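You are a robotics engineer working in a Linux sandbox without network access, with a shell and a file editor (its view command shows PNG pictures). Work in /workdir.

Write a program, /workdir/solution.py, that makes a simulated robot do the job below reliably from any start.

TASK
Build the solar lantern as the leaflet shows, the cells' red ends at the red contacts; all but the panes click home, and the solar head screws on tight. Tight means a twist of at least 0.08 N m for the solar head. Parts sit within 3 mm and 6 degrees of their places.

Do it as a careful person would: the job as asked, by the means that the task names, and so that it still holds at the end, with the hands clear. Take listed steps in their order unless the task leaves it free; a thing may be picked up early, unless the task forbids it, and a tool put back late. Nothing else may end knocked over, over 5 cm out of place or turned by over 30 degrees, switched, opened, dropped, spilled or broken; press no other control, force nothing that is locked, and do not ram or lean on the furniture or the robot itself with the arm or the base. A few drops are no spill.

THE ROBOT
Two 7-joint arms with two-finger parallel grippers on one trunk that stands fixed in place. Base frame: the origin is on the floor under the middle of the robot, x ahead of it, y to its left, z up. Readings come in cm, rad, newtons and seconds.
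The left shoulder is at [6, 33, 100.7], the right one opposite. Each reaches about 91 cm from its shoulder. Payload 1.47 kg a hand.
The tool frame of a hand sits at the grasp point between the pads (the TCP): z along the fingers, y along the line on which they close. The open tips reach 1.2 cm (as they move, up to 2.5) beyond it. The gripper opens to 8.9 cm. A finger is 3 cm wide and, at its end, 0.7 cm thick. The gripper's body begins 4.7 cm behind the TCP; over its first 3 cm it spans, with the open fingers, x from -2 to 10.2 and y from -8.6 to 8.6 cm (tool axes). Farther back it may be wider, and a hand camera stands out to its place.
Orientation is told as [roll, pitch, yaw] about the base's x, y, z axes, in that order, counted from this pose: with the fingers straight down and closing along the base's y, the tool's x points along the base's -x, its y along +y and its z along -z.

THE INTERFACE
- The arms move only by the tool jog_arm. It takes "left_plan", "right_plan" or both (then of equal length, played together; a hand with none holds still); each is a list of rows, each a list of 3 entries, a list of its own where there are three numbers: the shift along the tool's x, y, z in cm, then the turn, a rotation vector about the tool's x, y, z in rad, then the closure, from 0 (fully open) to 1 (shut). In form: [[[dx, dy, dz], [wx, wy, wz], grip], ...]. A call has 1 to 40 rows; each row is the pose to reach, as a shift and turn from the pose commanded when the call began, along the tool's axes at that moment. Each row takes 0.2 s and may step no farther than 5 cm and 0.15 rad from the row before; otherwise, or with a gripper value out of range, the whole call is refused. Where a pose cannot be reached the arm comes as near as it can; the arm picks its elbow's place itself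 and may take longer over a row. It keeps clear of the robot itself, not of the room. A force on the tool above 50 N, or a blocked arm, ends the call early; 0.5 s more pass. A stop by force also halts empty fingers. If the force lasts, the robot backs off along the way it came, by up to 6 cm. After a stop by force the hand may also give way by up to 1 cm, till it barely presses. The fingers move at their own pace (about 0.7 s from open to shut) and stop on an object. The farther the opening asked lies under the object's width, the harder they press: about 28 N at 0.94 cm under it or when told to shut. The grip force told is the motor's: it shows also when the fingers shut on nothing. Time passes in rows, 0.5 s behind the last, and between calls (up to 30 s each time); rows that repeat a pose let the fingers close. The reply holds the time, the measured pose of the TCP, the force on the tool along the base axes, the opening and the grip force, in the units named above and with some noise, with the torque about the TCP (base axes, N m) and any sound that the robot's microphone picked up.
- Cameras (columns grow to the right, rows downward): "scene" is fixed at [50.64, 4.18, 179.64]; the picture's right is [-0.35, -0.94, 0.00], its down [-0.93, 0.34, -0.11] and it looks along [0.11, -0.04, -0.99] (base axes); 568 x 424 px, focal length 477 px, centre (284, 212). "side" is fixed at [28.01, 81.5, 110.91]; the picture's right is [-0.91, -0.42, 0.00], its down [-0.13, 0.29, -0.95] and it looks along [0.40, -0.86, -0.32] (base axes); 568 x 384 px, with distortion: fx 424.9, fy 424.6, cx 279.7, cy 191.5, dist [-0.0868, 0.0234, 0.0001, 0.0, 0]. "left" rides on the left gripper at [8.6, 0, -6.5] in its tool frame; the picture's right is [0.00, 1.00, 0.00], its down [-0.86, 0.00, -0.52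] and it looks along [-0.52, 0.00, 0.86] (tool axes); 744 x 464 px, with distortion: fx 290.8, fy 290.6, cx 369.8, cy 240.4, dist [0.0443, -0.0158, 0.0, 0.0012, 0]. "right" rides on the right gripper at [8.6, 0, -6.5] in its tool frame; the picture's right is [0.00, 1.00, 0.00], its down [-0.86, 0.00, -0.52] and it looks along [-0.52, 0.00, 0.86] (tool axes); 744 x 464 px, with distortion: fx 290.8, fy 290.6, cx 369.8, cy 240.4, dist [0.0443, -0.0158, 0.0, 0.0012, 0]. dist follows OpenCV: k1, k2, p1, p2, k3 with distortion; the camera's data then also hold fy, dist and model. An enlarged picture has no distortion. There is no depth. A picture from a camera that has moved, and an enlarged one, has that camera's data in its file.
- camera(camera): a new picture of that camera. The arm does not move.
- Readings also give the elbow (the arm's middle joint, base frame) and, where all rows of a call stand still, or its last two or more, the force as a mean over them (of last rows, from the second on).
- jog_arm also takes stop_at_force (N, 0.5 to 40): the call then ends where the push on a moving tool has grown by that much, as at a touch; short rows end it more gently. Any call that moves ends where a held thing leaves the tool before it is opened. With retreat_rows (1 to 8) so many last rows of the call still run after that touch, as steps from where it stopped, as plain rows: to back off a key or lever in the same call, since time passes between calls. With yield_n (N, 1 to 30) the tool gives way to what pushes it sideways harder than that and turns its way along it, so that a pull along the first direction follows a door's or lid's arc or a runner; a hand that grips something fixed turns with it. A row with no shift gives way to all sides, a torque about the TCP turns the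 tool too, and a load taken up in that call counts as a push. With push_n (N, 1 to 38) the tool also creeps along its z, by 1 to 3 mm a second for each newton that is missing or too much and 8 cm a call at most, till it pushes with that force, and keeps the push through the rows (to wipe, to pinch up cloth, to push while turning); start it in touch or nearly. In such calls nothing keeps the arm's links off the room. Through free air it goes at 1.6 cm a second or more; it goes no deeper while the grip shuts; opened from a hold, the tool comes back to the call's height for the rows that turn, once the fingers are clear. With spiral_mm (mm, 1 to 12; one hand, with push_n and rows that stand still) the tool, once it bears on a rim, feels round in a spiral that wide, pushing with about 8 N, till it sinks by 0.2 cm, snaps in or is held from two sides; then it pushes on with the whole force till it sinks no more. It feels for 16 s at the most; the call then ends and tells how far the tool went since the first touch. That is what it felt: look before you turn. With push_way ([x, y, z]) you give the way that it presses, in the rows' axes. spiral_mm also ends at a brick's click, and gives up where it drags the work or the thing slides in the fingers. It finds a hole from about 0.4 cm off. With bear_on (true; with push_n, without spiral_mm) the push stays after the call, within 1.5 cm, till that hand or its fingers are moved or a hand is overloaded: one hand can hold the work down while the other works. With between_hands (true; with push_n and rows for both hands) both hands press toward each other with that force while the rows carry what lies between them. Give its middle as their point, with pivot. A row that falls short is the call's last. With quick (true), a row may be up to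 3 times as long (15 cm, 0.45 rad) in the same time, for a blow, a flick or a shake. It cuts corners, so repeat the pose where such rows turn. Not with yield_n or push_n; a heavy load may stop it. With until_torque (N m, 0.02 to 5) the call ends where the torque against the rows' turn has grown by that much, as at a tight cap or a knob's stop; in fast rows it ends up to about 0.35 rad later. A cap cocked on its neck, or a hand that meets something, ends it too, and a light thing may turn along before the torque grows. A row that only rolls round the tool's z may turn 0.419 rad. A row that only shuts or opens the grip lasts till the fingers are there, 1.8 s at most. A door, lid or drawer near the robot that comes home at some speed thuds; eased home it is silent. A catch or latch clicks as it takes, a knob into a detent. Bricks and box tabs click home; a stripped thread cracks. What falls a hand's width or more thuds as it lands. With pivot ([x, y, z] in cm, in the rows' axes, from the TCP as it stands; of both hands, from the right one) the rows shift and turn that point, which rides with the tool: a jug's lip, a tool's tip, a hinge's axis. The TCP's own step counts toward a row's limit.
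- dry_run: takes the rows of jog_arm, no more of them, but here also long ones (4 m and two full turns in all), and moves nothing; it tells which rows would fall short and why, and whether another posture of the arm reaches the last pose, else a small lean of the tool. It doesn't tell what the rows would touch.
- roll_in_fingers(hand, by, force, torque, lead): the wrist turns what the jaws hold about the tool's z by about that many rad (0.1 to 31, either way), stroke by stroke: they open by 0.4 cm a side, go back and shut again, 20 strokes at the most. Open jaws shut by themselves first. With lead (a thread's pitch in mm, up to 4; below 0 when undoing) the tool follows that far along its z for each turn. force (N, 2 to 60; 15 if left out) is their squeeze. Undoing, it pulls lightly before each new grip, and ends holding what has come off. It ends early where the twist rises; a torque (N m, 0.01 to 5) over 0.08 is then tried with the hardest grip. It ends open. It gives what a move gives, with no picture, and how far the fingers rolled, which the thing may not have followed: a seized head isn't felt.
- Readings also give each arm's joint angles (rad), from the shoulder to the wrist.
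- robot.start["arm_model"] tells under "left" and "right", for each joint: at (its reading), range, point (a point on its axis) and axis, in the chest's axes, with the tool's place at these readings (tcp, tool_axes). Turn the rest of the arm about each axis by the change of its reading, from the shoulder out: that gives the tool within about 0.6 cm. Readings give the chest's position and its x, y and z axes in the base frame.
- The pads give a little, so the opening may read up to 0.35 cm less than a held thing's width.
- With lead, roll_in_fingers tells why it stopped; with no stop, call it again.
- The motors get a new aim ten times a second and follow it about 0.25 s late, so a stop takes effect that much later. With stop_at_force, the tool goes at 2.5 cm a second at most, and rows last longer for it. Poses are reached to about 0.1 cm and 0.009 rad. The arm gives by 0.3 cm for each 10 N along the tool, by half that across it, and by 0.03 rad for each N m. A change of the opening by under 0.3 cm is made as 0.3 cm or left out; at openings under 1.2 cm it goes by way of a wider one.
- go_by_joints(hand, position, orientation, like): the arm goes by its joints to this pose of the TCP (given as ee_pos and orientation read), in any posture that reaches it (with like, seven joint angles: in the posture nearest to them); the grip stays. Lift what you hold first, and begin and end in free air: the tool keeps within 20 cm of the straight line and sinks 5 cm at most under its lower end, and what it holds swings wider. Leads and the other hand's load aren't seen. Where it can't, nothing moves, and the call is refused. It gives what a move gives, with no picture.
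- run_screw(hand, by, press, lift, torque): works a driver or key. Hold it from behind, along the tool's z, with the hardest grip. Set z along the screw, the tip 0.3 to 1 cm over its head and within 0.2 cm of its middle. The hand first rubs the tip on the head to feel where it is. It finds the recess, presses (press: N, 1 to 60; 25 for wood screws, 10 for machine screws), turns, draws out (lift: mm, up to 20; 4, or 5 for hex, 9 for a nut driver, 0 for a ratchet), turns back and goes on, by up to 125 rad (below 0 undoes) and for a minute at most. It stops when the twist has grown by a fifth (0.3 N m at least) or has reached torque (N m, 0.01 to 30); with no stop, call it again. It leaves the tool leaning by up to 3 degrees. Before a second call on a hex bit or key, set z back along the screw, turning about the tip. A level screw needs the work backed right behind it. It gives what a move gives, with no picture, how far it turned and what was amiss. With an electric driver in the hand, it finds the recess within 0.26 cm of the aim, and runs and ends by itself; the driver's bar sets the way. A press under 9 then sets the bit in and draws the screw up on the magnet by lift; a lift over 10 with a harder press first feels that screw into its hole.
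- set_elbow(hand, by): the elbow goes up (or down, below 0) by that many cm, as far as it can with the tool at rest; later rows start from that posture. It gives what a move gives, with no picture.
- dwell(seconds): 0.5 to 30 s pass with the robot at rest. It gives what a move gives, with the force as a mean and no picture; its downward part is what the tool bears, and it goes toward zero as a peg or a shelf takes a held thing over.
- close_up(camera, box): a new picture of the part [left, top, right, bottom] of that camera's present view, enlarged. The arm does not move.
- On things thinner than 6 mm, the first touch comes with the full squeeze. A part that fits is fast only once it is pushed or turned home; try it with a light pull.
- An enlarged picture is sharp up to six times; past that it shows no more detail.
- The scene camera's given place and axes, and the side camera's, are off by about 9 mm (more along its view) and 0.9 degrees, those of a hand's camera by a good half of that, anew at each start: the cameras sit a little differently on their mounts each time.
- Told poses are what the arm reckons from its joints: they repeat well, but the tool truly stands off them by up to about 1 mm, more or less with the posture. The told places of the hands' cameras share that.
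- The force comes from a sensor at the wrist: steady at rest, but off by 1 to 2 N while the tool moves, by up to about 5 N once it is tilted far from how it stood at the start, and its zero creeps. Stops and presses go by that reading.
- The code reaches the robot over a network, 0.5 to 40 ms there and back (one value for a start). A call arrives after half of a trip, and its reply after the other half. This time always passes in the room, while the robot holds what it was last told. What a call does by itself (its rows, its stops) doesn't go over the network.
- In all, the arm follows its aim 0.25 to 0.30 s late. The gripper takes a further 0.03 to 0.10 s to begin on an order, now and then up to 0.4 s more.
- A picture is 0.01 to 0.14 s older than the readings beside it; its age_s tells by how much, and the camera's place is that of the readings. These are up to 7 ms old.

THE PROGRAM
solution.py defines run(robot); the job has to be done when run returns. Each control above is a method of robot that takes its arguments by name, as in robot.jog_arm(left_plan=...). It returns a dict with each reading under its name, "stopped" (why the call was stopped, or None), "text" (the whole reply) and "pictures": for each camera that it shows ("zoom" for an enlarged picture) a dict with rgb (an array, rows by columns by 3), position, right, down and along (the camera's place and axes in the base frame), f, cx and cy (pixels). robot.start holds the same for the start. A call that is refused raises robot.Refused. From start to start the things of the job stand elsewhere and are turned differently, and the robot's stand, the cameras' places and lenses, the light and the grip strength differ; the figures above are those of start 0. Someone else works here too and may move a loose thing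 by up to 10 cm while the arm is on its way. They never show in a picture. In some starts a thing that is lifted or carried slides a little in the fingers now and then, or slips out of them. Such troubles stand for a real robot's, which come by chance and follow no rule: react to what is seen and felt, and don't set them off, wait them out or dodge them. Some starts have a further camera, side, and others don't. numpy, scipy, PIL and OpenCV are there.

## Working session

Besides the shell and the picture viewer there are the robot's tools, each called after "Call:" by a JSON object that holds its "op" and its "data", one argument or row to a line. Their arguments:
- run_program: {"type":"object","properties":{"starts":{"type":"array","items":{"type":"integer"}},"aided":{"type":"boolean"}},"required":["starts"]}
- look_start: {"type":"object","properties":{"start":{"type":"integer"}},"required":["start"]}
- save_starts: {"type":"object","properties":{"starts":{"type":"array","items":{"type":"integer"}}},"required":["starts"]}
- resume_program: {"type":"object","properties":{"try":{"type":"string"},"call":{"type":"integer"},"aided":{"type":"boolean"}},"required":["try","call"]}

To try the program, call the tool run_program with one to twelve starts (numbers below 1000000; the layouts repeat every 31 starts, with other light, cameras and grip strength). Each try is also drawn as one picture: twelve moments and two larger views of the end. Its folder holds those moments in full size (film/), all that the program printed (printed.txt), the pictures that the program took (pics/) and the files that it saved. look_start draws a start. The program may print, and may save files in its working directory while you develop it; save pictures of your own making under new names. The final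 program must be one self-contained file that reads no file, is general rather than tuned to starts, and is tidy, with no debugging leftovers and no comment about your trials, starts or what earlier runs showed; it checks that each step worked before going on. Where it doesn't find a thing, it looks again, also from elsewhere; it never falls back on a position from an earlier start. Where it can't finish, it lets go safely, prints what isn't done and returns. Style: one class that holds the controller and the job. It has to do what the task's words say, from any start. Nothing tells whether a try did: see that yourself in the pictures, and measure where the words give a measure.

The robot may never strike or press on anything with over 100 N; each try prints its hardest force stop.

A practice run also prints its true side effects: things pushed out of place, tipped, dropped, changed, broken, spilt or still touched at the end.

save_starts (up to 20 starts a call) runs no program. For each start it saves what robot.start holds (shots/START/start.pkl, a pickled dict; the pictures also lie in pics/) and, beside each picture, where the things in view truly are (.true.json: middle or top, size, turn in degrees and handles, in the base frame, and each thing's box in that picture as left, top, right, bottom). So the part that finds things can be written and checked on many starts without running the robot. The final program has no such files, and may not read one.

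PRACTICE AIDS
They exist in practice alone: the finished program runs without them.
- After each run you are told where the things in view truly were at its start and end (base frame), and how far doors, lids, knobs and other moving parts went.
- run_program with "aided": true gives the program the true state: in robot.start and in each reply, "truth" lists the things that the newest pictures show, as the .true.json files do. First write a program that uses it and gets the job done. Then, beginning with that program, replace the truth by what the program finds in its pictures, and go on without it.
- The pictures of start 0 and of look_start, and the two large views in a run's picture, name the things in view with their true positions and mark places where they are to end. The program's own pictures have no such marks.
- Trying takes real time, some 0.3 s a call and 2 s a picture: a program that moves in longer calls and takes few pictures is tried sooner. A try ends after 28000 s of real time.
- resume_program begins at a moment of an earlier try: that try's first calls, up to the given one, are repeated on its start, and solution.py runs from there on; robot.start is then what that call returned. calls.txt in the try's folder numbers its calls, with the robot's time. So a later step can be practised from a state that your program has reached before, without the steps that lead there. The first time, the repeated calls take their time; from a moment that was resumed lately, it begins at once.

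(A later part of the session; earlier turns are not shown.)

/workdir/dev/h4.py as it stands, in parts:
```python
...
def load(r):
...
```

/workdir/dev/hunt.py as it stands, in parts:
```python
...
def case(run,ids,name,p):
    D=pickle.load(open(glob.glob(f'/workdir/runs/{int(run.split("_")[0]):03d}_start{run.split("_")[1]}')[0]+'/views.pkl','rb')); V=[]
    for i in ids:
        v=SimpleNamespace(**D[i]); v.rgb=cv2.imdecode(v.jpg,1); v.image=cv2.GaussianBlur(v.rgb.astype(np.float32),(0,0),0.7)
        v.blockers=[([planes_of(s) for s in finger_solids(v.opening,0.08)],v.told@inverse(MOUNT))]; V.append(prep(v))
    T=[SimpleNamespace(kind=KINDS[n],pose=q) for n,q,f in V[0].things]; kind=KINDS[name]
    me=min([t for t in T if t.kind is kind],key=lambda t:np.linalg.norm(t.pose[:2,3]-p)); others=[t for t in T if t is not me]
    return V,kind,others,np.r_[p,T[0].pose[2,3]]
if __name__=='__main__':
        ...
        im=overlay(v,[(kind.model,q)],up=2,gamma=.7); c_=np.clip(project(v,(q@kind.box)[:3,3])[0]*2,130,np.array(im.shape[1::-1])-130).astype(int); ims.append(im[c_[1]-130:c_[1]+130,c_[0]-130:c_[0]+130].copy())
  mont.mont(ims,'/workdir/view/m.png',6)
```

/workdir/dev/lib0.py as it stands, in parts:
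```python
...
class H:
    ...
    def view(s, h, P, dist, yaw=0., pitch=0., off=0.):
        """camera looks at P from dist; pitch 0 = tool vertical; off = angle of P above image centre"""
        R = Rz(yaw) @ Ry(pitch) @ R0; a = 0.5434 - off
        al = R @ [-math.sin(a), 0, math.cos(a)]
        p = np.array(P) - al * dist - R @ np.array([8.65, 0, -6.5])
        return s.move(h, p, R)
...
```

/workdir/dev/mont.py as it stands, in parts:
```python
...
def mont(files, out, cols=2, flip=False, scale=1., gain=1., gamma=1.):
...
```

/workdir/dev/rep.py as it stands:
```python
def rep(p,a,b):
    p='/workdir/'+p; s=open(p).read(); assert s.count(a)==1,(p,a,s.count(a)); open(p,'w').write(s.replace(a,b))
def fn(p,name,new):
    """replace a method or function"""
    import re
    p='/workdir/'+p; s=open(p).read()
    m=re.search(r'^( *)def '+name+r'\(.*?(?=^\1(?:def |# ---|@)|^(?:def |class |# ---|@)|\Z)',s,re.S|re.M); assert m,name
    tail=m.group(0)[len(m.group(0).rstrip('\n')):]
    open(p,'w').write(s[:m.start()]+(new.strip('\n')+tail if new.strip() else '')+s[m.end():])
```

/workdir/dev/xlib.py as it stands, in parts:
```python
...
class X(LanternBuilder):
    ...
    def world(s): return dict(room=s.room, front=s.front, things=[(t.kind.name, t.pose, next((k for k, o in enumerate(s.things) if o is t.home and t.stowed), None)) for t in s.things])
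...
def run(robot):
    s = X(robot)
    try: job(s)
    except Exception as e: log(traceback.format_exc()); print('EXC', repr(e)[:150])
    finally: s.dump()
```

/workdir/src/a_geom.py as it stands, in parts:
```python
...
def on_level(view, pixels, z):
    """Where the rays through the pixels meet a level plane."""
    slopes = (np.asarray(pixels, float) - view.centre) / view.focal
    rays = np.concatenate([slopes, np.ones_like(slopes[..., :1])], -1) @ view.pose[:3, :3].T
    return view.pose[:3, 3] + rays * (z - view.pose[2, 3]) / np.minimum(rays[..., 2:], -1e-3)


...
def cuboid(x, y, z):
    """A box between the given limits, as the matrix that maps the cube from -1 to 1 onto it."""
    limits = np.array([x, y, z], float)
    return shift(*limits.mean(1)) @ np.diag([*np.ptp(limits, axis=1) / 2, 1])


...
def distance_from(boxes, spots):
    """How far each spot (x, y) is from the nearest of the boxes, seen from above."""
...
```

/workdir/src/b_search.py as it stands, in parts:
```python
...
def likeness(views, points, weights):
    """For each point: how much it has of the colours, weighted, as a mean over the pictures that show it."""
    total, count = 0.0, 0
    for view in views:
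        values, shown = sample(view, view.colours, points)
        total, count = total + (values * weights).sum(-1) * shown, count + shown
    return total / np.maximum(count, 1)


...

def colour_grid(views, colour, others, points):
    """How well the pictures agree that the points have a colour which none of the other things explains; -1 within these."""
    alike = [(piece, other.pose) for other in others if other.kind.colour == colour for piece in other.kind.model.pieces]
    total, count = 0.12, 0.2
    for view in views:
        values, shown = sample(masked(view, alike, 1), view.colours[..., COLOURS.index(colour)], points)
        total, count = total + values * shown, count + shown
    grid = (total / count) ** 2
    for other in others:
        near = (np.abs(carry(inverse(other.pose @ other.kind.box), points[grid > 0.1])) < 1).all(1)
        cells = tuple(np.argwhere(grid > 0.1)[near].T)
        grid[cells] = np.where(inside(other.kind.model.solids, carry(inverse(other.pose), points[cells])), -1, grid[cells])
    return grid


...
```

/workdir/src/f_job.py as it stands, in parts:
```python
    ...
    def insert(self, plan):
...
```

```bash
cd /workdir && cat > /tmp/e.py <<'E'
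import sys,re; sys.path.insert(0,'dev')
from rep import *
rep('src/b_search.py',"    total, count = 0.12, 0.2\n","    total, count = 0.0, 0\n")
rep('src/b_search.py',"    grid = (total / count) ** 2\n","    grid = (total / np.maximum(count, 2.3)) ** 2\n")
rep('src/b_search.py',"def colour_grid(",'''def over_table(view, beyond, table):
    """The view without what is seen against the boxes beyond the table's edges."""
    height, width = view.open.shape
    spots = on_level(view, np.mgrid[:width:4, :height:4].T.reshape(-1, 2), table)[:, :2]
    mask = (distance_from(beyond, spots) > 0).reshape(math.ceil(height / 4), -1)
    return SimpleNamespace(**{**vars(view), 'open': view.open & mask.repeat(4, 0).repeat(4, 1)[:height, :width]})


def colour_grid(''')
rep('dev/hunt.py',"    return V,kind","""    W=pickle.load(open(glob.glob(f'/workdir/runs/{int(run.split("_")[0]):03d}_start{run.split("_")[1]}')[0]+'/world.pkl','rb'))
    V=[over_table(v,W['room']+[W['front']@cuboid((-200,0.5),(-200,200),(-1,0))],74) for v in V]
    return V,kind""")
rep('dev/hunt.py',"mont.mont(ims,'/workdir/view/m.png',6)","cv2.imwrite('/workdir/view/m.png',np.vstack([np.hstack((ims+[ims[0]*0]*6)[k:k+6]) for k in range(0,len(ims),6)]))")
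E
python3 /tmp/e.py; cd dev && python3 hunt.py
```

```text
26_6 battery cover 3.5s 4.0s
    [0.84 0.84] [56.6 -4.6 78.7] [0.   0.01 1.  ]
    [0.8  0.84] [56.6 -4.6 77.3] [ 0.   -0.03 -1.  ]
    [0.81 0.82] [56.6 -4.6 77.2] [ 0.   -0.01 -1.  ]
26_25 battery cover 3.0s 2.8s
    [0.72 0.86] [64.5 20.8 76. ] [0.11 0.11 0.99]
    [0.72 0.84] [64.4 20.6 74.5] [-0.12 -0.1  -0.99]
    [0.7  0.85] [64.5 20.8 76. ] [0.11 0.11 0.99]
26_25 pane 2.4s 4.0s
    [0.83 0.85] [ 63.2 -17.1  75.4] [-0.05 -1.    0.07]
    [0.83 0.81] [ 63.2 -17.1  75.4] [ 0.04  1.   -0.07]
    [0.78 0.85] [ 63.2 -17.1  75.4] [ 0.05  1.   -0.08]
26_25 roof 3.1s 5.5s
    [0.82 0.67] [71.3 14.6 78.2] [0.03 0.09 1.  ]
    [0.82 0.38] [71.8 14.6 78.6] [0.13 0.1  0.99]
    [0.83 0.26] [73.5 15.  80.1] [0.59 0.16 0.79]
26_18 cell 3.5s 0.2s
    [0.92 0.93] [61.6 18.  75.3] [ 0.34 -0.94 -0.01]
26_18 roof 2.8s 2.8s
    [0.67 0.85] [81.2 13.1 77.3] [ 0.21 -0.72 -0.66]
    [0.67 0.46] [80.6 16.2 79.6] [-0.26  0.79  0.55]
    [0.68 0.38] [80.5 15.9 80. ] [-0.16  0.67  0.72]
26_4 cell 3.3s 1.3s
    [0.56 0.74] [55.8  2.6 76.6] [-0.96  0.25  0.12]
    [0.52 0.72] [55.9  2.7 76.6] [-0.89  0.39  0.24]
    [0.54 0.68] [55.6  2.1 76.7] [-0.88  0.46  0.16]
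26_4 post 3.1s 3.6s
    [0.76 0.75] [ 54.  -34.9  82. ] [-0. -0.  1.]
    [0.71 0.67] [ 54.  -34.9  82.4] [-0.01  0.02  1.  ]
    [0.71 0.59] [ 54.  -35.1  82.4] [ 0.01 -0.01  1.  ]
```

View /workdir/view/m.png

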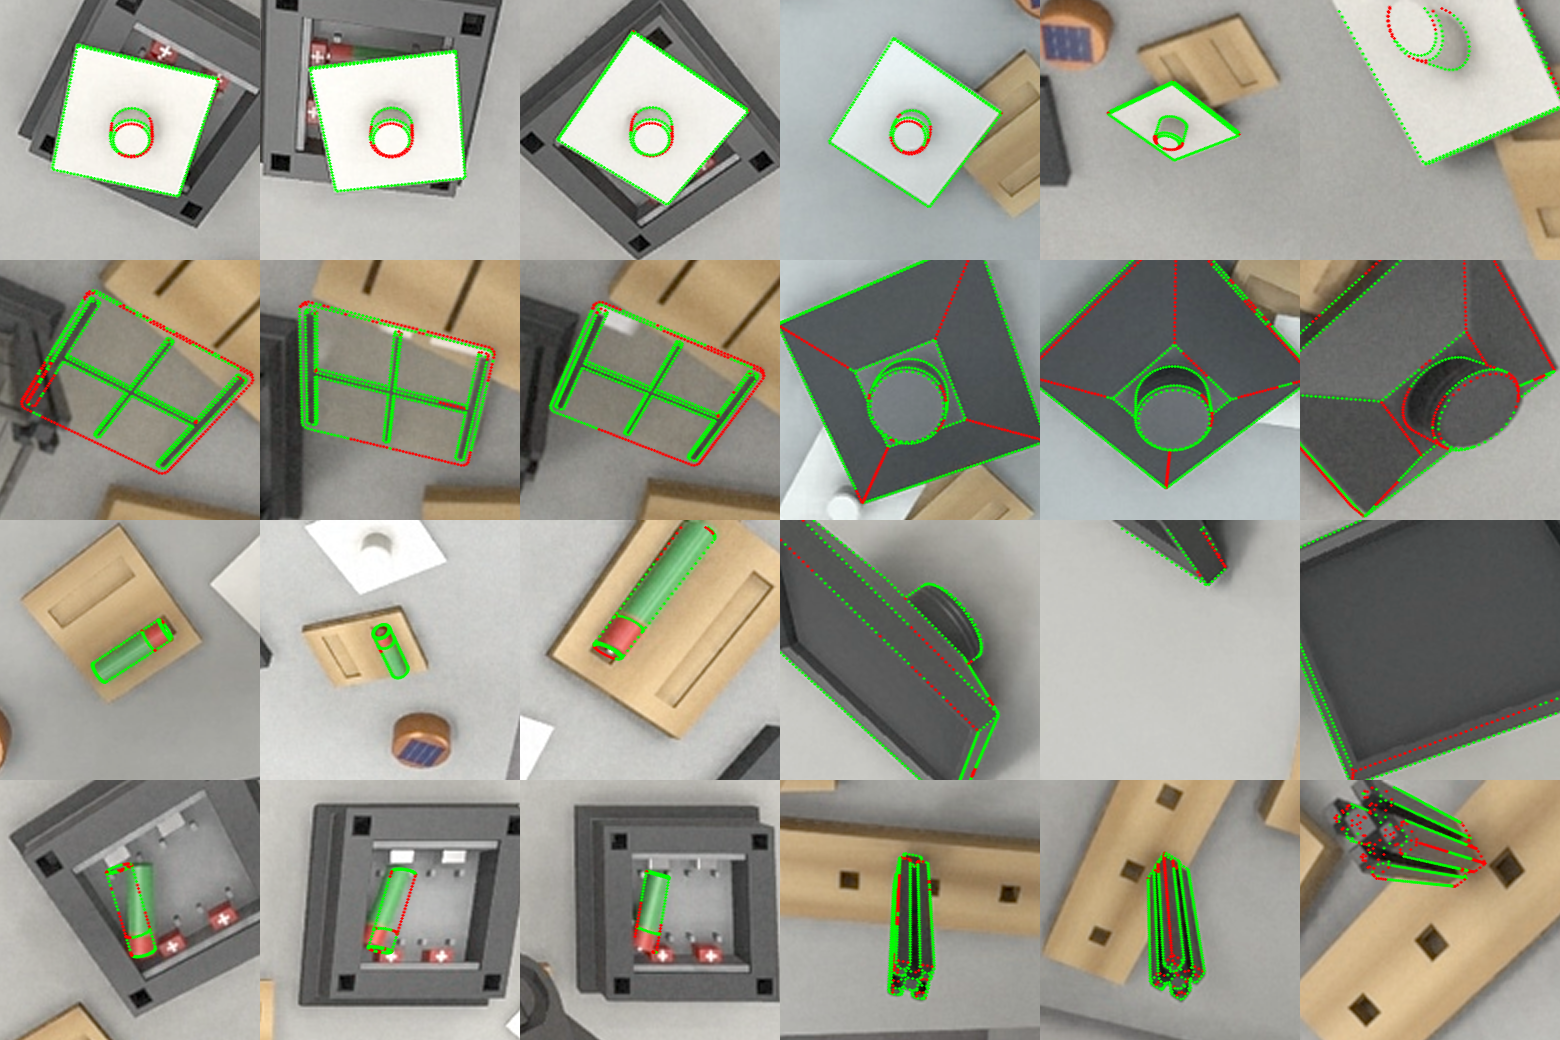

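```bash
cd /workdir; wc -l src/*.py dev/xlib.py; cat mk.sh; cat src/a_geom.py
```

```text
  305 src/a_geom.py
   97 src/b_models.py
   69 src/b_robot.py
  249 src/b_search.py
  287 src/c_control.py
  247 src/d_see.py
  110 src/e_plan.py
  242 src/f_job.py
   65 dev/xlib.py
 1671 total
#!/bin/bash
cd /workdir; cat src/[a-y]_*.py dev/xlib.py "$@" > solution.py; python3 -m py_compile solution.py
"""Builds the solar lantern: cells, cover, candle, posts, panes, roof, solar head.

Lengths are in cm and angles in rad; a pose is a 4 x 4 matrix. Each part has a wire model that is
fitted to the edges in the hand cameras' pictures: before it is taken, while it is held and once it is in place.
"""
import contextlib
import dataclasses
import functools
import itertools
import math
from types import SimpleNamespace

import cv2
import numpy as np
from scipy import ndimage, optimize, spatial
from scipy.spatial.transform import Rotation

PI = math.pi
CUBE = np.array(list(itertools.product((-1, 1), repeat=3)))


# ------------------------------------------------------------------ poses

def shift(x=0.0, y=0.0, z=0.0):
    pose = np.eye(4)
    pose[:3, 3] = x, y, z
    return pose


def turn(x=0.0, y=0.0, z=0.0):
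    pose = np.eye(4)
    pose[:3, :3] = cv2.Rodrigues(np.array([x, y, z], float))[0]
    return pose


def step(six):
    """The pose of a shift and a rotation vector."""
    return shift(*six[:3]) @ turn(*six[3:])


def six_of(pose):
    return np.r_[pose[:3, 3], Rotation.from_matrix(pose[:3, :3]).as_rotvec()]


def inverse(pose):
    return np.linalg.inv(pose)


def carry(pose, points):
    return np.asarray(points, float) @ pose[:3, :3].T + pose[:3, 3]


def heading(pose, axis=0):
    return math.atan2(pose[1, axis], pose[0, axis])


def lean(tool):
    """How far the tool is from pointing straight down."""
    return math.acos(np.clip(-tool[2, 2], -1, 1))


def wrap(angle, period=2 * PI):
    return (angle + period / 2) % period - period / 2


def unit(vectors):
    return vectors / np.maximum(np.linalg.norm(vectors, axis=-1, keepdims=True), 1e-9)


# ------------------------------------------------------------------ wire models

def block(rings, x=0.0, y=0.0):
    """Corners of a convex solid with rectangular rings (half x, half y, z) round (x, y)."""
    return np.array([(x + i * a, y + j * b, z) for a, b, z in rings for i, j in ((1, 1), (-1, 1), (-1, -1), (1, -1))])


def box(half_x, half_y, bottom, top, x=0.0, y=0.0):
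    return block([(half_x, half_y, bottom), (half_x, half_y, top)], x, y)


def lathe(rings, sides=40):
    """Corners of a convex solid with round rings (radius, z)."""
    angles = np.arange(sides) * 2 * PI / sides
    return np.array([(r * math.cos(a), r * math.sin(a), z) for r, z in rings for a in angles])


def planes_of(corners):
    planes = spatial.ConvexHull(corners).equations
    return planes[np.unique(planes.round(4) + 0.0, axis=0, return_index=True)[1]]


def inside(solids, points, margin=0.0):
    hit = np.zeros(len(points), bool)
    for planes in solids:
        hit |= (points @ planes[:, :3].T + planes[:, 3]).max(1) < margin
    return hit


def wire_model(solids, lines=(), clear=(), spacing=0.2):
    """Points along the edges of a union of convex solids, along lines drawn on it and round its clear solids.

    Each edge point is a row: place, direction, and the normals of the two faces that meet there.
    """
    hulls = [planes_of(corners) for corners in solids]

    def along(start, end, first, second):
        count = max(1, round(np.linalg.norm(end - start) / spacing))
        return [np.r_[start + (end - start) * (k + 0.5) / count, unit(end - start), first, second] for k in range(count)]

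    rows = []
    for corners in [*solids, *clear]:
        planes = planes_of(corners)
        touching = np.abs(corners @ planes[:, :3].T + planes[:, 3]) < 1e-4
        for i, j in np.argwhere(np.triu(touching.T.astype(int) @ touching, 1) >= 2):
            ends = corners[touching[:, i] & touching[:, j]]
            rows += along(ends[0], ends[-1], planes[i, :3], planes[j, :3])
    rows = np.array(rows)
    across = np.cross(rows[:, 3:6], rows[:, 6:9])
    filled = sum(inside(hulls, rows[:, :3] + 0.02 * (math.cos(a) * rows[:, 6:9] + math.sin(a) * across), 1e-5).astype(int)
                 for a in (np.arange(16) + 0.5) * PI / 8)
    rounded = (rows[:, 6:9] * rows[:, 9:12]).sum(1) > 0.985
    keep = (filled < 16) & ((filled != 8) | rounded)
    drawn = [row for loop in lines for a, b in zip(loop[:-1], loop[1:]) for row in along(a, b, np.zeros(3), np.zeros(3))]
    return SimpleNamespace(edges=np.vstack([rows[keep]] + drawn), rounded=np.r_[rounded[keep], np.zeros(len(drawn), bool)],
                           solids=hulls, pieces=list(solids), corners=np.vstack([*solids, *clear]))


def assembled(members):
    """One wire model of several, each with its pose."""
    edges = [np.hstack([carry(pose, model.edges[:, :3])] + [model.edges[:, k:k + 3] @ pose[:3, :3].T for k in (3, 6, 9)])
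             for model, pose in members]
    return SimpleNamespace(edges=np.vstack(edges), rounded=np.concatenate([model.rounded for model, _ in members]),
                           solids=[planes @ inverse(pose) for model, pose in members for planes in model.solids],
                           pieces=[carry(pose, piece) for model, pose in members for piece in model.pieces],
                           corners=np.vstack([carry(pose, model.corners) for model, pose in members]))


def closed(points):
    return np.vstack([points, points[:1]])


def hidden(solids, points, eye):
    """Which points lie behind the solids, seen from the eye."""
    covered = np.zeros(len(points), bool)
    start = points + 0.04 * unit(eye - points)
    for planes in solids:
        near = start @ planes[:, :3].T + planes[:, 3] + 0.004
        far = planes[:, :3] @ eye + planes[:, 3] + 0.004
        with np.errstate(divide='ignore', invalid='ignore'):
            crossing = near / (near - far)
        enters = np.where(near > 0, np.where(far > 0, 2.0, crossing), 0.0).max(1)
        leaves = np.where((near <= 0) & (far > 0), crossing, 1.0).min(1)
        covered |= enters < leaves
    return covered


# ------------------------------------------------------------------ fitting a model to a picture

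def project(view, points):
    """Pixels and depths of points in the base frame."""
    local = carry(inverse(view.pose), points)
    depth = np.maximum(local[..., 2], 0.5)
    return view.centre + view.focal * local[..., :2] / depth[..., None], depth


def on_level(view, pixels, z):
    """Where the rays through the pixels meet a level plane."""
    slopes = (np.asarray(pixels, float) - view.centre) / view.focal
    rays = np.concatenate([slopes, np.ones_like(slopes[..., :1])], -1) @ view.pose[:3, :3].T
    return view.pose[:3, 3] + rays * (z - view.pose[2, 3]) / np.minimum(rays[..., 2:], -1e-3)


def seen_edges(view, model, pose, blockers=()):
    """The edge points of the model that the picture shows; blockers are pairs of solids and their pose."""
    eye = carry(inverse(pose), view.pose[:3, 3])
    edges = model.edges
    first, second = (((eye - edges[:, :3]) * edges[:, k:k + 3]).sum(1) >= 0 for k in (6, 9))
    edges = edges[np.where(model.rounded, first != second, first | second)]
    pixels, depth = project(view, carry(pose, edges[:, :3]))
    edges = edges[(pixels > 3).all(1) & (pixels < np.array(view.image.shape[1::-1]) - 4).all(1) & (depth > 1)]
    for solids, place in [(model.solids, pose), *blockers]:
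        back = inverse(place)
        edges = edges[~hidden(solids, carry(back @ pose, edges[:, :3]), carry(back, view.pose[:3, 3]))]
    return edges


def edge_profiles(view, edges, pose, reach):
    """For each edge point: the contrast across the edge, within reach pixels of it, how far a small step of the
    model moves the edge there, and the pixels to a cm."""
    pixels, depth = project(view, carry(pose, edges[:, :3]))
    tangent = unit(project(view, carry(pose, edges[:, :3] + 0.01 * edges[:, 3:6]))[0] - pixels)
    normal = tangent[:, ::-1] * (1, -1)
    slopes = np.stack([((project(view, carry(pose @ step(e * 1e-4), edges[:, :3]))[0] - pixels) * normal).sum(1) / 1e-4
                       for e in np.eye(6)], 1)
    grid = (pixels[:, None] + np.arange(-reach - 1, reach + 2)[:, None] * normal[:, None]).astype(np.float32)
    colours = sum(cv2.remap(view.image, grid + (k * tangent[:, None]).astype(np.float32), None, cv2.INTER_LINEAR,
                            borderMode=cv2.BORDER_REPLICATE) for k in (-3, -1.5, 0, 1.5, 3)) / 5
    change = np.sqrt(((colours[:, 2:] - colours[:, :-2]) ** 2).mean(2))
    level = colours[:, 1:-1].mean(2)
    return change, 1.5 + 0.035 * level, slopes, view.focal / depth


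def rough_fit(view, model, pose, spread, blockers=()):
    """The pose within the spread (a step in the model's axes) under whose edges the picture has most contrast."""
    spread = np.asarray(spread, float)
    trials = np.random.default_rng(0).uniform(-1, 1, (2500, 6))
    trials[0] = 0
    for share in (1.0, 0.4, 0.16):
        edges = seen_edges(view, model, pose, blockers)
        if len(edges) < 12:
            break
        edges = edges[::1 + len(edges) // 500]
        slopes = edge_profiles(view, edges, pose, 1)[2]
        span = np.abs(slopes) @ spread * share
        reach = int(min(np.percentile(span, 90), 150)) + 3
        change, faint, slopes, _ = edge_profiles(view, edges, pose, reach)
        strength = change ** 2 / (change ** 2 + (1.5 * faint) ** 2)
        blur = max(1.0, np.median(span) / 14)
        strength = ndimage.gaussian_filter1d(ndimage.maximum_filter1d(strength, 2 * int(blur) - 1, axis=1), blur, axis=1)
        offsets = np.clip(np.rint(trials * spread * share @ slopes.T).astype(int) + reach, 0, 2 * reach)
        scores = strength[np.arange(len(edges)), offsets].mean(1)
        pose = pose @ step(trials[scores.argmax()] * spread * share)
    return pose


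def edge_errors(view, edges, pose, tolerance):
    """How far (pixels) the picture's edge lies from each edge point, with weights, slopes and pixels to a cm."""
    scale = view.focal / project(view, carry(pose, edges[:, :3]))[1]
    width = np.maximum(tolerance * scale, 0.9)
    reach = int(2.5 * width.max()) + 2
    change, faint, slopes, scale = edge_profiles(view, edges, pose, reach)
    left, middle, right = change[:, :-2], change[:, 1:-1], change[:, 2:]
    clear = middle ** 2 / (middle ** 2 + faint[:, 1:-1] ** 2)
    place = np.arange(1 - reach, reach) + 0.5 * (right - left) / np.maximum(2 * middle - left - right, 1e-3)
    merit = np.where((middle > left) & (middle >= right), clear ** 2 * np.exp(-0.5 * (place / width[:, None]) ** 2), 0)
    rows, best = np.arange(len(edges)), merit.argmax(1)
    return np.where(merit[rows, best] > 0, place[rows, best], 0), merit[rows, best], slopes, scale


def fine_fit(views, model, pose, prior, sigma, blockers=()):
    """Least squares on the edges in some pictures, with a prior pose and its sigmas in the model's axes.

    Gives the pose and the share of the model's visible edges that the pictures bear out.
    """
    stiffness = 1 / np.asarray(sigma, float) ** 2
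    support = 0.0
    for k, tolerance in enumerate((0.1, 0.07, 0.05, 0.035, 0.025, 0.02, 0.02, 0.02)):
        if k % 3 == 0:
            shown = [seen_edges(view, model, pose, [*blockers, *view.blockers]) for view in views]
        parts = [edge_errors(view, edges, pose, tolerance) for view, edges in zip(views, shown) if len(edges)]
        if sum(len(part[0]) for part in parts) < 12:
            return pose, 0.0
        errors, merit, slopes, scale = (np.concatenate(column) for column in zip(*parts))
        weights = merit / (1.5 ** 2 + (0.04 * scale) ** 2)
        normal = (slopes.T * weights) @ slopes + np.diag(stiffness)
        pose = pose @ step(np.linalg.solve(normal, (slopes.T * weights) @ errors + stiffness * six_of(inverse(pose) @ prior)))
        support = float((merit > 0.3).mean())
    return pose, support


def refit(views, model, pose, frame, spread, blockers=()):
    """The pose of a model that may have moved by the spread (a step in the frame's axes), and its support."""
    local = inverse(frame) @ pose
    model = assembled([(model, local)])
    near, near_support = fine_fit(views, model, frame, frame, spread, blockers)
    rough = rough_fit(views[-1], model, frame, spread, [*blockers, *views[-1].blockers])
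    far, far_support = fine_fit(views, model, rough, frame, spread, blockers)
    return (far @ local, far_support) if far_support > near_support + 0.02 else (near @ local, near_support)


# ------------------------------------------------------------------ clearance

def cuboid(x, y, z):
    """A box between the given limits, as the matrix that maps the cube from -1 to 1 onto it."""
    limits = np.array([x, y, z], float)
    return shift(*limits.mean(1)) @ np.diag([*np.ptp(limits, axis=1) / 2, 1])


def bounds(boxes):
    half = np.abs(boxes[..., :3, :3]).sum(-1)
    return boxes[..., :3, 3] - half, boxes[..., :3, 3] + half


def clearance(first, second, most=3.0):
    """The narrowest gap between two sets of boxes; below 0 where they overlap."""
    (low, high), (other_low, other_high) = bounds(first), bounds(second)
    i, j = np.nonzero((np.maximum(low[:, None] - other_high, other_low - high[:, None]) < most).all(2))
    if not len(i):
        return most
    sides = np.concatenate([first[i, :3, :3], second[j, :3, :3]], 2).transpose(0, 2, 1)
    ways = unit(np.concatenate([sides, np.cross(sides[:, :3, None], sides[:, None, 3:]).reshape(-1, 9, 3) + 1e-6], 1))
    apart = np.abs(ways @ (first[i, :3, 3:] - second[j, :3, 3:]))[..., 0] - np.abs(ways @ sides.transpose(0, 2, 1)).sum(2)
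    return min(float(apart.max(1).min()), most)


def distance_from(boxes, spots):
    """How far each spot (x, y) is from the nearest of the boxes, seen from above."""
    nearest = np.full(len(spots), np.inf)
    for each in boxes:
        sides = each[:2, :3]
        first = unit(sides[:, np.linalg.norm(sides, axis=0).argmax()])
        ways = np.array([first, first[::-1] * (1, -1)])
        beyond = np.abs((spots - each[:2, 3]) @ ways.T) - np.abs(ways @ sides).sum(1)
        nearest = np.minimum(nearest, np.linalg.norm(np.maximum(beyond, 0), axis=1))
    return nearest
```

```bash
cd /workdir; cat src/b_models.py src/b_robot.py
```

```text
# ------------------------------------------------------------------ the parts

DECK = 3.6
UPRIGHT = np.eye(4)
LYING = turn(y=PI / 2)


def base_model():
    """The base: its foot on z = 0, the red contacts on +x."""
    solids = [block([(6.4, 6.4, 0), (6.4, 6.4, 0.78), (5.68, 5.68, 1.24)]), box(3.83, 3.83, 0, 1.6)]
    for k in range(4):
        solids += [carry(turn(z=k * PI / 2), wall) for wall in (box(0.885, 4.05, 0, DECK, 4.715), box(0.225, 5.6, 0, DECK, 5.375))]
    for side in (1, -1):
        solids.append(box(0.205, 3.83, 1.6, 3.27, side * 3.625))
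        for bay in (1.6, -1.6):
            solids.append(box(0.36, 0.66, 1.6, 2.8, side * 2.98, bay))
            solids += [box(0.19, 0.15, 1.6, 2.32, side * 2.1, bay + y) for y in (0.9, -0.9)]
    return wire_model(solids)


def post_model():
    """A tenon, and on it a core with four ribs that leave grooves for the panes."""
    solids = [block([(0.36, 0.36, 0), (0.5, 0.5, 0.25), (0.5, 0.5, 1.6)]),
              block([(0.4, 0.4, 1.6), (0.4, 0.4, 11.78), (0.28, 0.28, 12.1)])]
    solids += [block([(0.295, 0.295, 1.6), (0.295, 0.295, 11.77), (0.16, 0.16, 12.09)], x, y)
               for x in (0.505, -0.505) for y in (0.505, -0.505)]
    return wire_model(solids)


def pane_model():
    """Dark bars in a clear sheet."""
    bars = [box(3.68, 0.17, low, high) for low, high in ((0.3, 0.8), (4.95, 5.25), (9.4, 9.9))] + [box(0.15, 0.17, 0.8, 9.4)]
    return wire_model(bars, clear=[block([(3.84, 0.15, 0), (4.1, 0.15, 0.26), (4.1, 0.15, 9.94), (3.84, 0.15, 10.2)])])


def fixture_model(half_x, half_y, height, slots, slot_size):
    """A wooden block with slots in its top."""
    return wire_model([box(half_x, half_y, 0, height)], [closed(block([(*slot_size, height + 0.002)], *slot[:2, 3])) for slot in slots])


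def pinch(z, width, ways, deep, tilt, y=0.0, first=0.0, cost=0.0, floor=0.25, drop=0.0):
    """A way to hold a part: the point between the pads and the part's width there.

    It can be taken in so many directions round its z, from the first on. The tips go deep past that point, but keep
    floor over the table. At the seat the tool may lean by tilt, and it lets go drop over it.
    """
    return SimpleNamespace(point=(0, y, z), width=width, angles=first + np.arange(ways) * 2 * PI / ways, deep=deep, tilt=tilt,
                           cost=cost, floor=floor, drop=drop)


def describe(name, model, colour, turns, marks=(), rests=(UPRIGHT,), slots=(), **handling):
    """A kind of thing.

    It looks the same after so many turns about its z (0: it is round). marks are a colour and the solid that has it;
    rests are the ways that it lies on a table, the usual one first. A fixture holds parts in its slots. A part has
    pinches; it waits lead over its seat, and bears snap over it before it clicks home.
    """
    return SimpleNamespace(name=name, model=model, colour=colour, turns=turns, rests=rests, slots=slots,
                           box=cuboid(*np.c_[model.corners.min(0), model.corners.max(0)]),
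                           marks=[(mark, planes_of(solid)) for mark, solid in marks], **handling)


BY_FACES = pinch(8.7, 0.34, 2, 1.4, 0.45)
BY_EDGES = [pinch(z, 8.2, 2, 0.22, 1.6, first=PI / 2, cost=5, floor=-0.08, drop=4.0) for z in (1.0, 5.1, 9.2)]
BASE = describe('base', base_model(), 'dark', 4, [('other', box(3.8, 3.8, 0, 4))],
                pinches=[pinch(2.9, 1.77, 2, 1.0, 0.8, y) for y in (4.715, -4.715)])
CELL = describe('cell', wire_model([lathe([(0.65, -2.5), (0.7, -2.45), (0.7, 2.35), (0.65, 2.4)])], lines=[closed(lathe([(0.702, 1.2)]))]),
                'green', 0, [('red', box(1, 1, 1.2, 3))], [LYING], pinches=[pinch(0, 1.4, 2, 0.42, 0.1)], lead=2.8, snap=0.5)
COVER = describe('battery cover', wire_model([block([(3.65, 3.65, 0), (3.75, 3.75, 0.1), (3.75, 3.75, 0.3)]),
                                              lathe([(1.1, 0.3), (1.1, 1.75), (0.95, 1.9)])]), 'white', 4,
                 pinches=[pinch(1.2, 2.2, 16, 0.65, 0.3)], lead=1.4, snap=0.25)
CANDLE = describe('candle', wire_model([lathe([(1.7, 0), (1.7, 4.8), (1.5, 5.0)]), lathe([(0.19, 5.0), (0.55, 5.7), (0.1, 7.1)])]),
                  'white', 0, [('warm', box(1, 1, 5.05, 8))], [LYING, UPRIGHT],
                  pinches=[pinch(3.0, 3.4, 32, 1.4, 0.85)] + [pinch(z, 3.4, 32, 0.7, 0.85, cost=3) for z in (1.2, 3.8)], lead=2.5, snap=1.0)
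POST = describe('post', post_model(), 'dark', 4, rests=[LYING], lead=2.3, snap=0.7,
                pinches=[pinch(z, 1.6, 4, 1.2, 0.85, cost=10.6 - z) for z in (10.6, 8.0, 5.5, 3.0)])
PANE = describe('pane', pane_model(), 'dark', 2, rests=[turn(x=PI / 2)], pinches=[BY_FACES, *BY_EDGES], lead=11.3, snap=0)
ROOF = describe('roof', wire_model([block([(6, 6, 0), (6, 6, 1.25), (2.3, 2.3, 3.8)]), lathe([(2, 3.8), (2, 5.83), (1.85, 6)])]),
                'dark', 4, pinches=[pinch(5.0, 4.0, 12, 0.9, 0.45)], lead=1.9, snap=0.6)
HEAD = describe('solar head', wire_model([lathe([(2.7, 0), (2.7, 2), (2.5, 2.2)])]), 'warm', 0, [('blue', lathe([(1.9, 1.5), (1.9, 3)]))],
                pinches=[pinch(1.2, 5.4, 16, 0.85, 0.0)], lead=2.7, snap=0.9)
REST = describe('cell rest', wire_model([box(3.6, 4.2, 0, 0.8)]), 'warm', 2, [('any', box(2.8, 3.1, 0, 1))])
POST_SLOTS = [shift(x, 0, 0.6) for x in (-7.2, -2.4, 2.4, 7.2)]
PANE_SLOTS = [shift(0, y, 0.5) for y in (-6.6, -2.2, 2.2, 6.6)]
HOLDER = describe('post holder', fixture_model(10, 2.8, 2.2, POST_SLOTS, (0.57, 0.57)), 'warm', 2, slots=POST_SLOTS, holds=POST)
RACK = describe('pane rack', fixture_model(5.45, 8.91, 2.57, PANE_SLOTS, (4.24, 0.22)), 'warm', 2, slots=PANE_SLOTS, holds=PANE)

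PASSED = {'cell': ('base', 'cell'), 'candle': ('battery cover',), 'solar head': ('roof',)}
STEPS = [(CELL, [shift(0, y, 2.3) @ LYING for y in (1.6, -1.6)]),
         (COVER, [shift(z=3.28)]),
         (CANDLE, [shift(z=3.58)]),
         (POST, [turn(z=k * PI / 2) @ shift(4.6, 4.6, 2.0) for k in range(4)]),
         (PANE, [turn(z=k * PI / 2) @ shift(0, 4.6, DECK) for k in range(4)]),
         (ROOF, [shift(z=13.1)]),
         (HEAD, [shift(z=17.9)])]


# ------------------------------------------------------------------ the hand

HANDS = ('left', 'right')
OTHER = {'left': 'right', 'right': 'left'}
DOWN = np.diag([-1.0, 1.0, -1.0, 1.0])
MOUNT = shift(8.64, 0, -6.5) @ turn(y=-0.5434) @ turn(z=PI / 2)
PARK = {hand: shift(42, y, 105) @ turn(z=PI) @ DOWN for hand, y in zip(HANDS, (36, -32))}
WORKSPACE = ((28, -55), (98, 52))
TILTS = (0, 0.1, -0.1, 0.2, -0.2, 0.3, -0.3, 0.45, -0.45, 0.6, -0.6, 0.785, -0.785)
WIDEST = 8.88
HOVER = 4.0
RELEASE = 0.6
ATTEMPTS = 6
NUDGED = (0.6, 0.6, 0.08, 0.003, 0.003, 0.06)


def tip_depth(opening):
    """How far the finger tips reach beyond the TCP."""
    return math.sqrt(5.5 ** 2 - (opening / 2 - 0.9) ** 2) - 2.955


def finger_solids(opening, margin):
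    """The fingers as the hand's camera sees them."""
    tip, inner = tip_depth(opening), opening / 2
    solids = []
    for side in (1, -1):
        solids += [box(1.6 + margin, 0.36 + margin / 2, tip - 4.0, tip + margin, 0, side * (inner + 0.36 + margin / 2)),
                   box(0.8 + margin, 0.35 + margin, tip - 4.0, tip - 0.8 + margin, 0, side * (inner + 1.05)),
                   box(1.5 + margin, 1.5 + margin, tip - 8.0, tip - 3.9 + margin, 0, side * (inner + 1.5))]
    return solids


@functools.lru_cache(64)
def hand_boxes(opening):
    """Boxes round the fingers, their links, the gripper's body, its camera and the last joint."""
    tip, inner = tip_depth(opening), opening / 2
    fingers = [cuboid((-half, half), (side * inner, side * (inner + thick)), (tip - far, tip - near)) for side in (1, -1)
               for half, thick, near, far in ((1.6, 0.72, 0, 4), (0.8, 1.4, 0.8, 4), (1.5, 2.4, 3.7, 5.2), (1.5, 3.5, 5.2, 6.4),
                                              (1.5, 4.4, 6.4, 10))]
    return np.array(fingers + [cuboid((-2.4, 2.9), (-5, 5), (-12, -4.6)), cuboid((-5.5, 0), (-3.5, 3.5), (-12, -8.2)),
                               cuboid((7, 10.8), (-1.5, 1.5), (-10, -6.2)), cuboid((2.9, 8), (-1, 1), (-14, -8.5)),
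                               cuboid((-4.7, 4.7), (-4.7, 6.2), (-30, -12))])


def limb(start, end, axis, sideways):
    """A box round a link of the arm, which reaches sideways along its joint's axis."""
    along = unit(end - start - axis * (axis @ (end - start)))
    frame = shift(*start)
    frame[:3, :3] = np.c_[along, axis, np.cross(along, axis)]
    return frame @ cuboid((-4.5, np.linalg.norm(end - start) + 4.5), (-sideways, 5), (-4.5, 4.5))


def grips(kind, pose, table):
    """The tool's poses, in the part's frame, that hold a part which lies so; each with its pinch."""
    down = -pose[2, :3]
    for hold in kind.pinches:
        for angle, tilt in itertools.product(hold.angles, TILTS[:1] if hold.drop else TILTS):
            closing = turn(z=angle)[:3, 1]
            slope = abs(closing @ down)
            room = carry(pose, hold.point)[2] - table - hold.floor - slope * (hold.width / 2 + 1.1) * (not hold.drop)
            room = room if kind in (POST, PANE, CANDLE) else min(room, hold.deep)
            if slope < 0.4 and room > 0.2:
                along, deep = unit(down - closing * (closing @ down)), min(hold.deep, room)
                frame = shift(*hold.point)
                frame[:3, :3] = np.c_[np.cross(closing, along), closing, along]
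                share = min(1.0, room / (deep * math.cos(tilt) + 1.6 * abs(math.sin(tilt))))
                yield frame @ turn(y=tilt) @ shift(1.6 * (1 - share) * np.sign(tilt), 0, share * deep - tip_depth(hold.width)), hold
```

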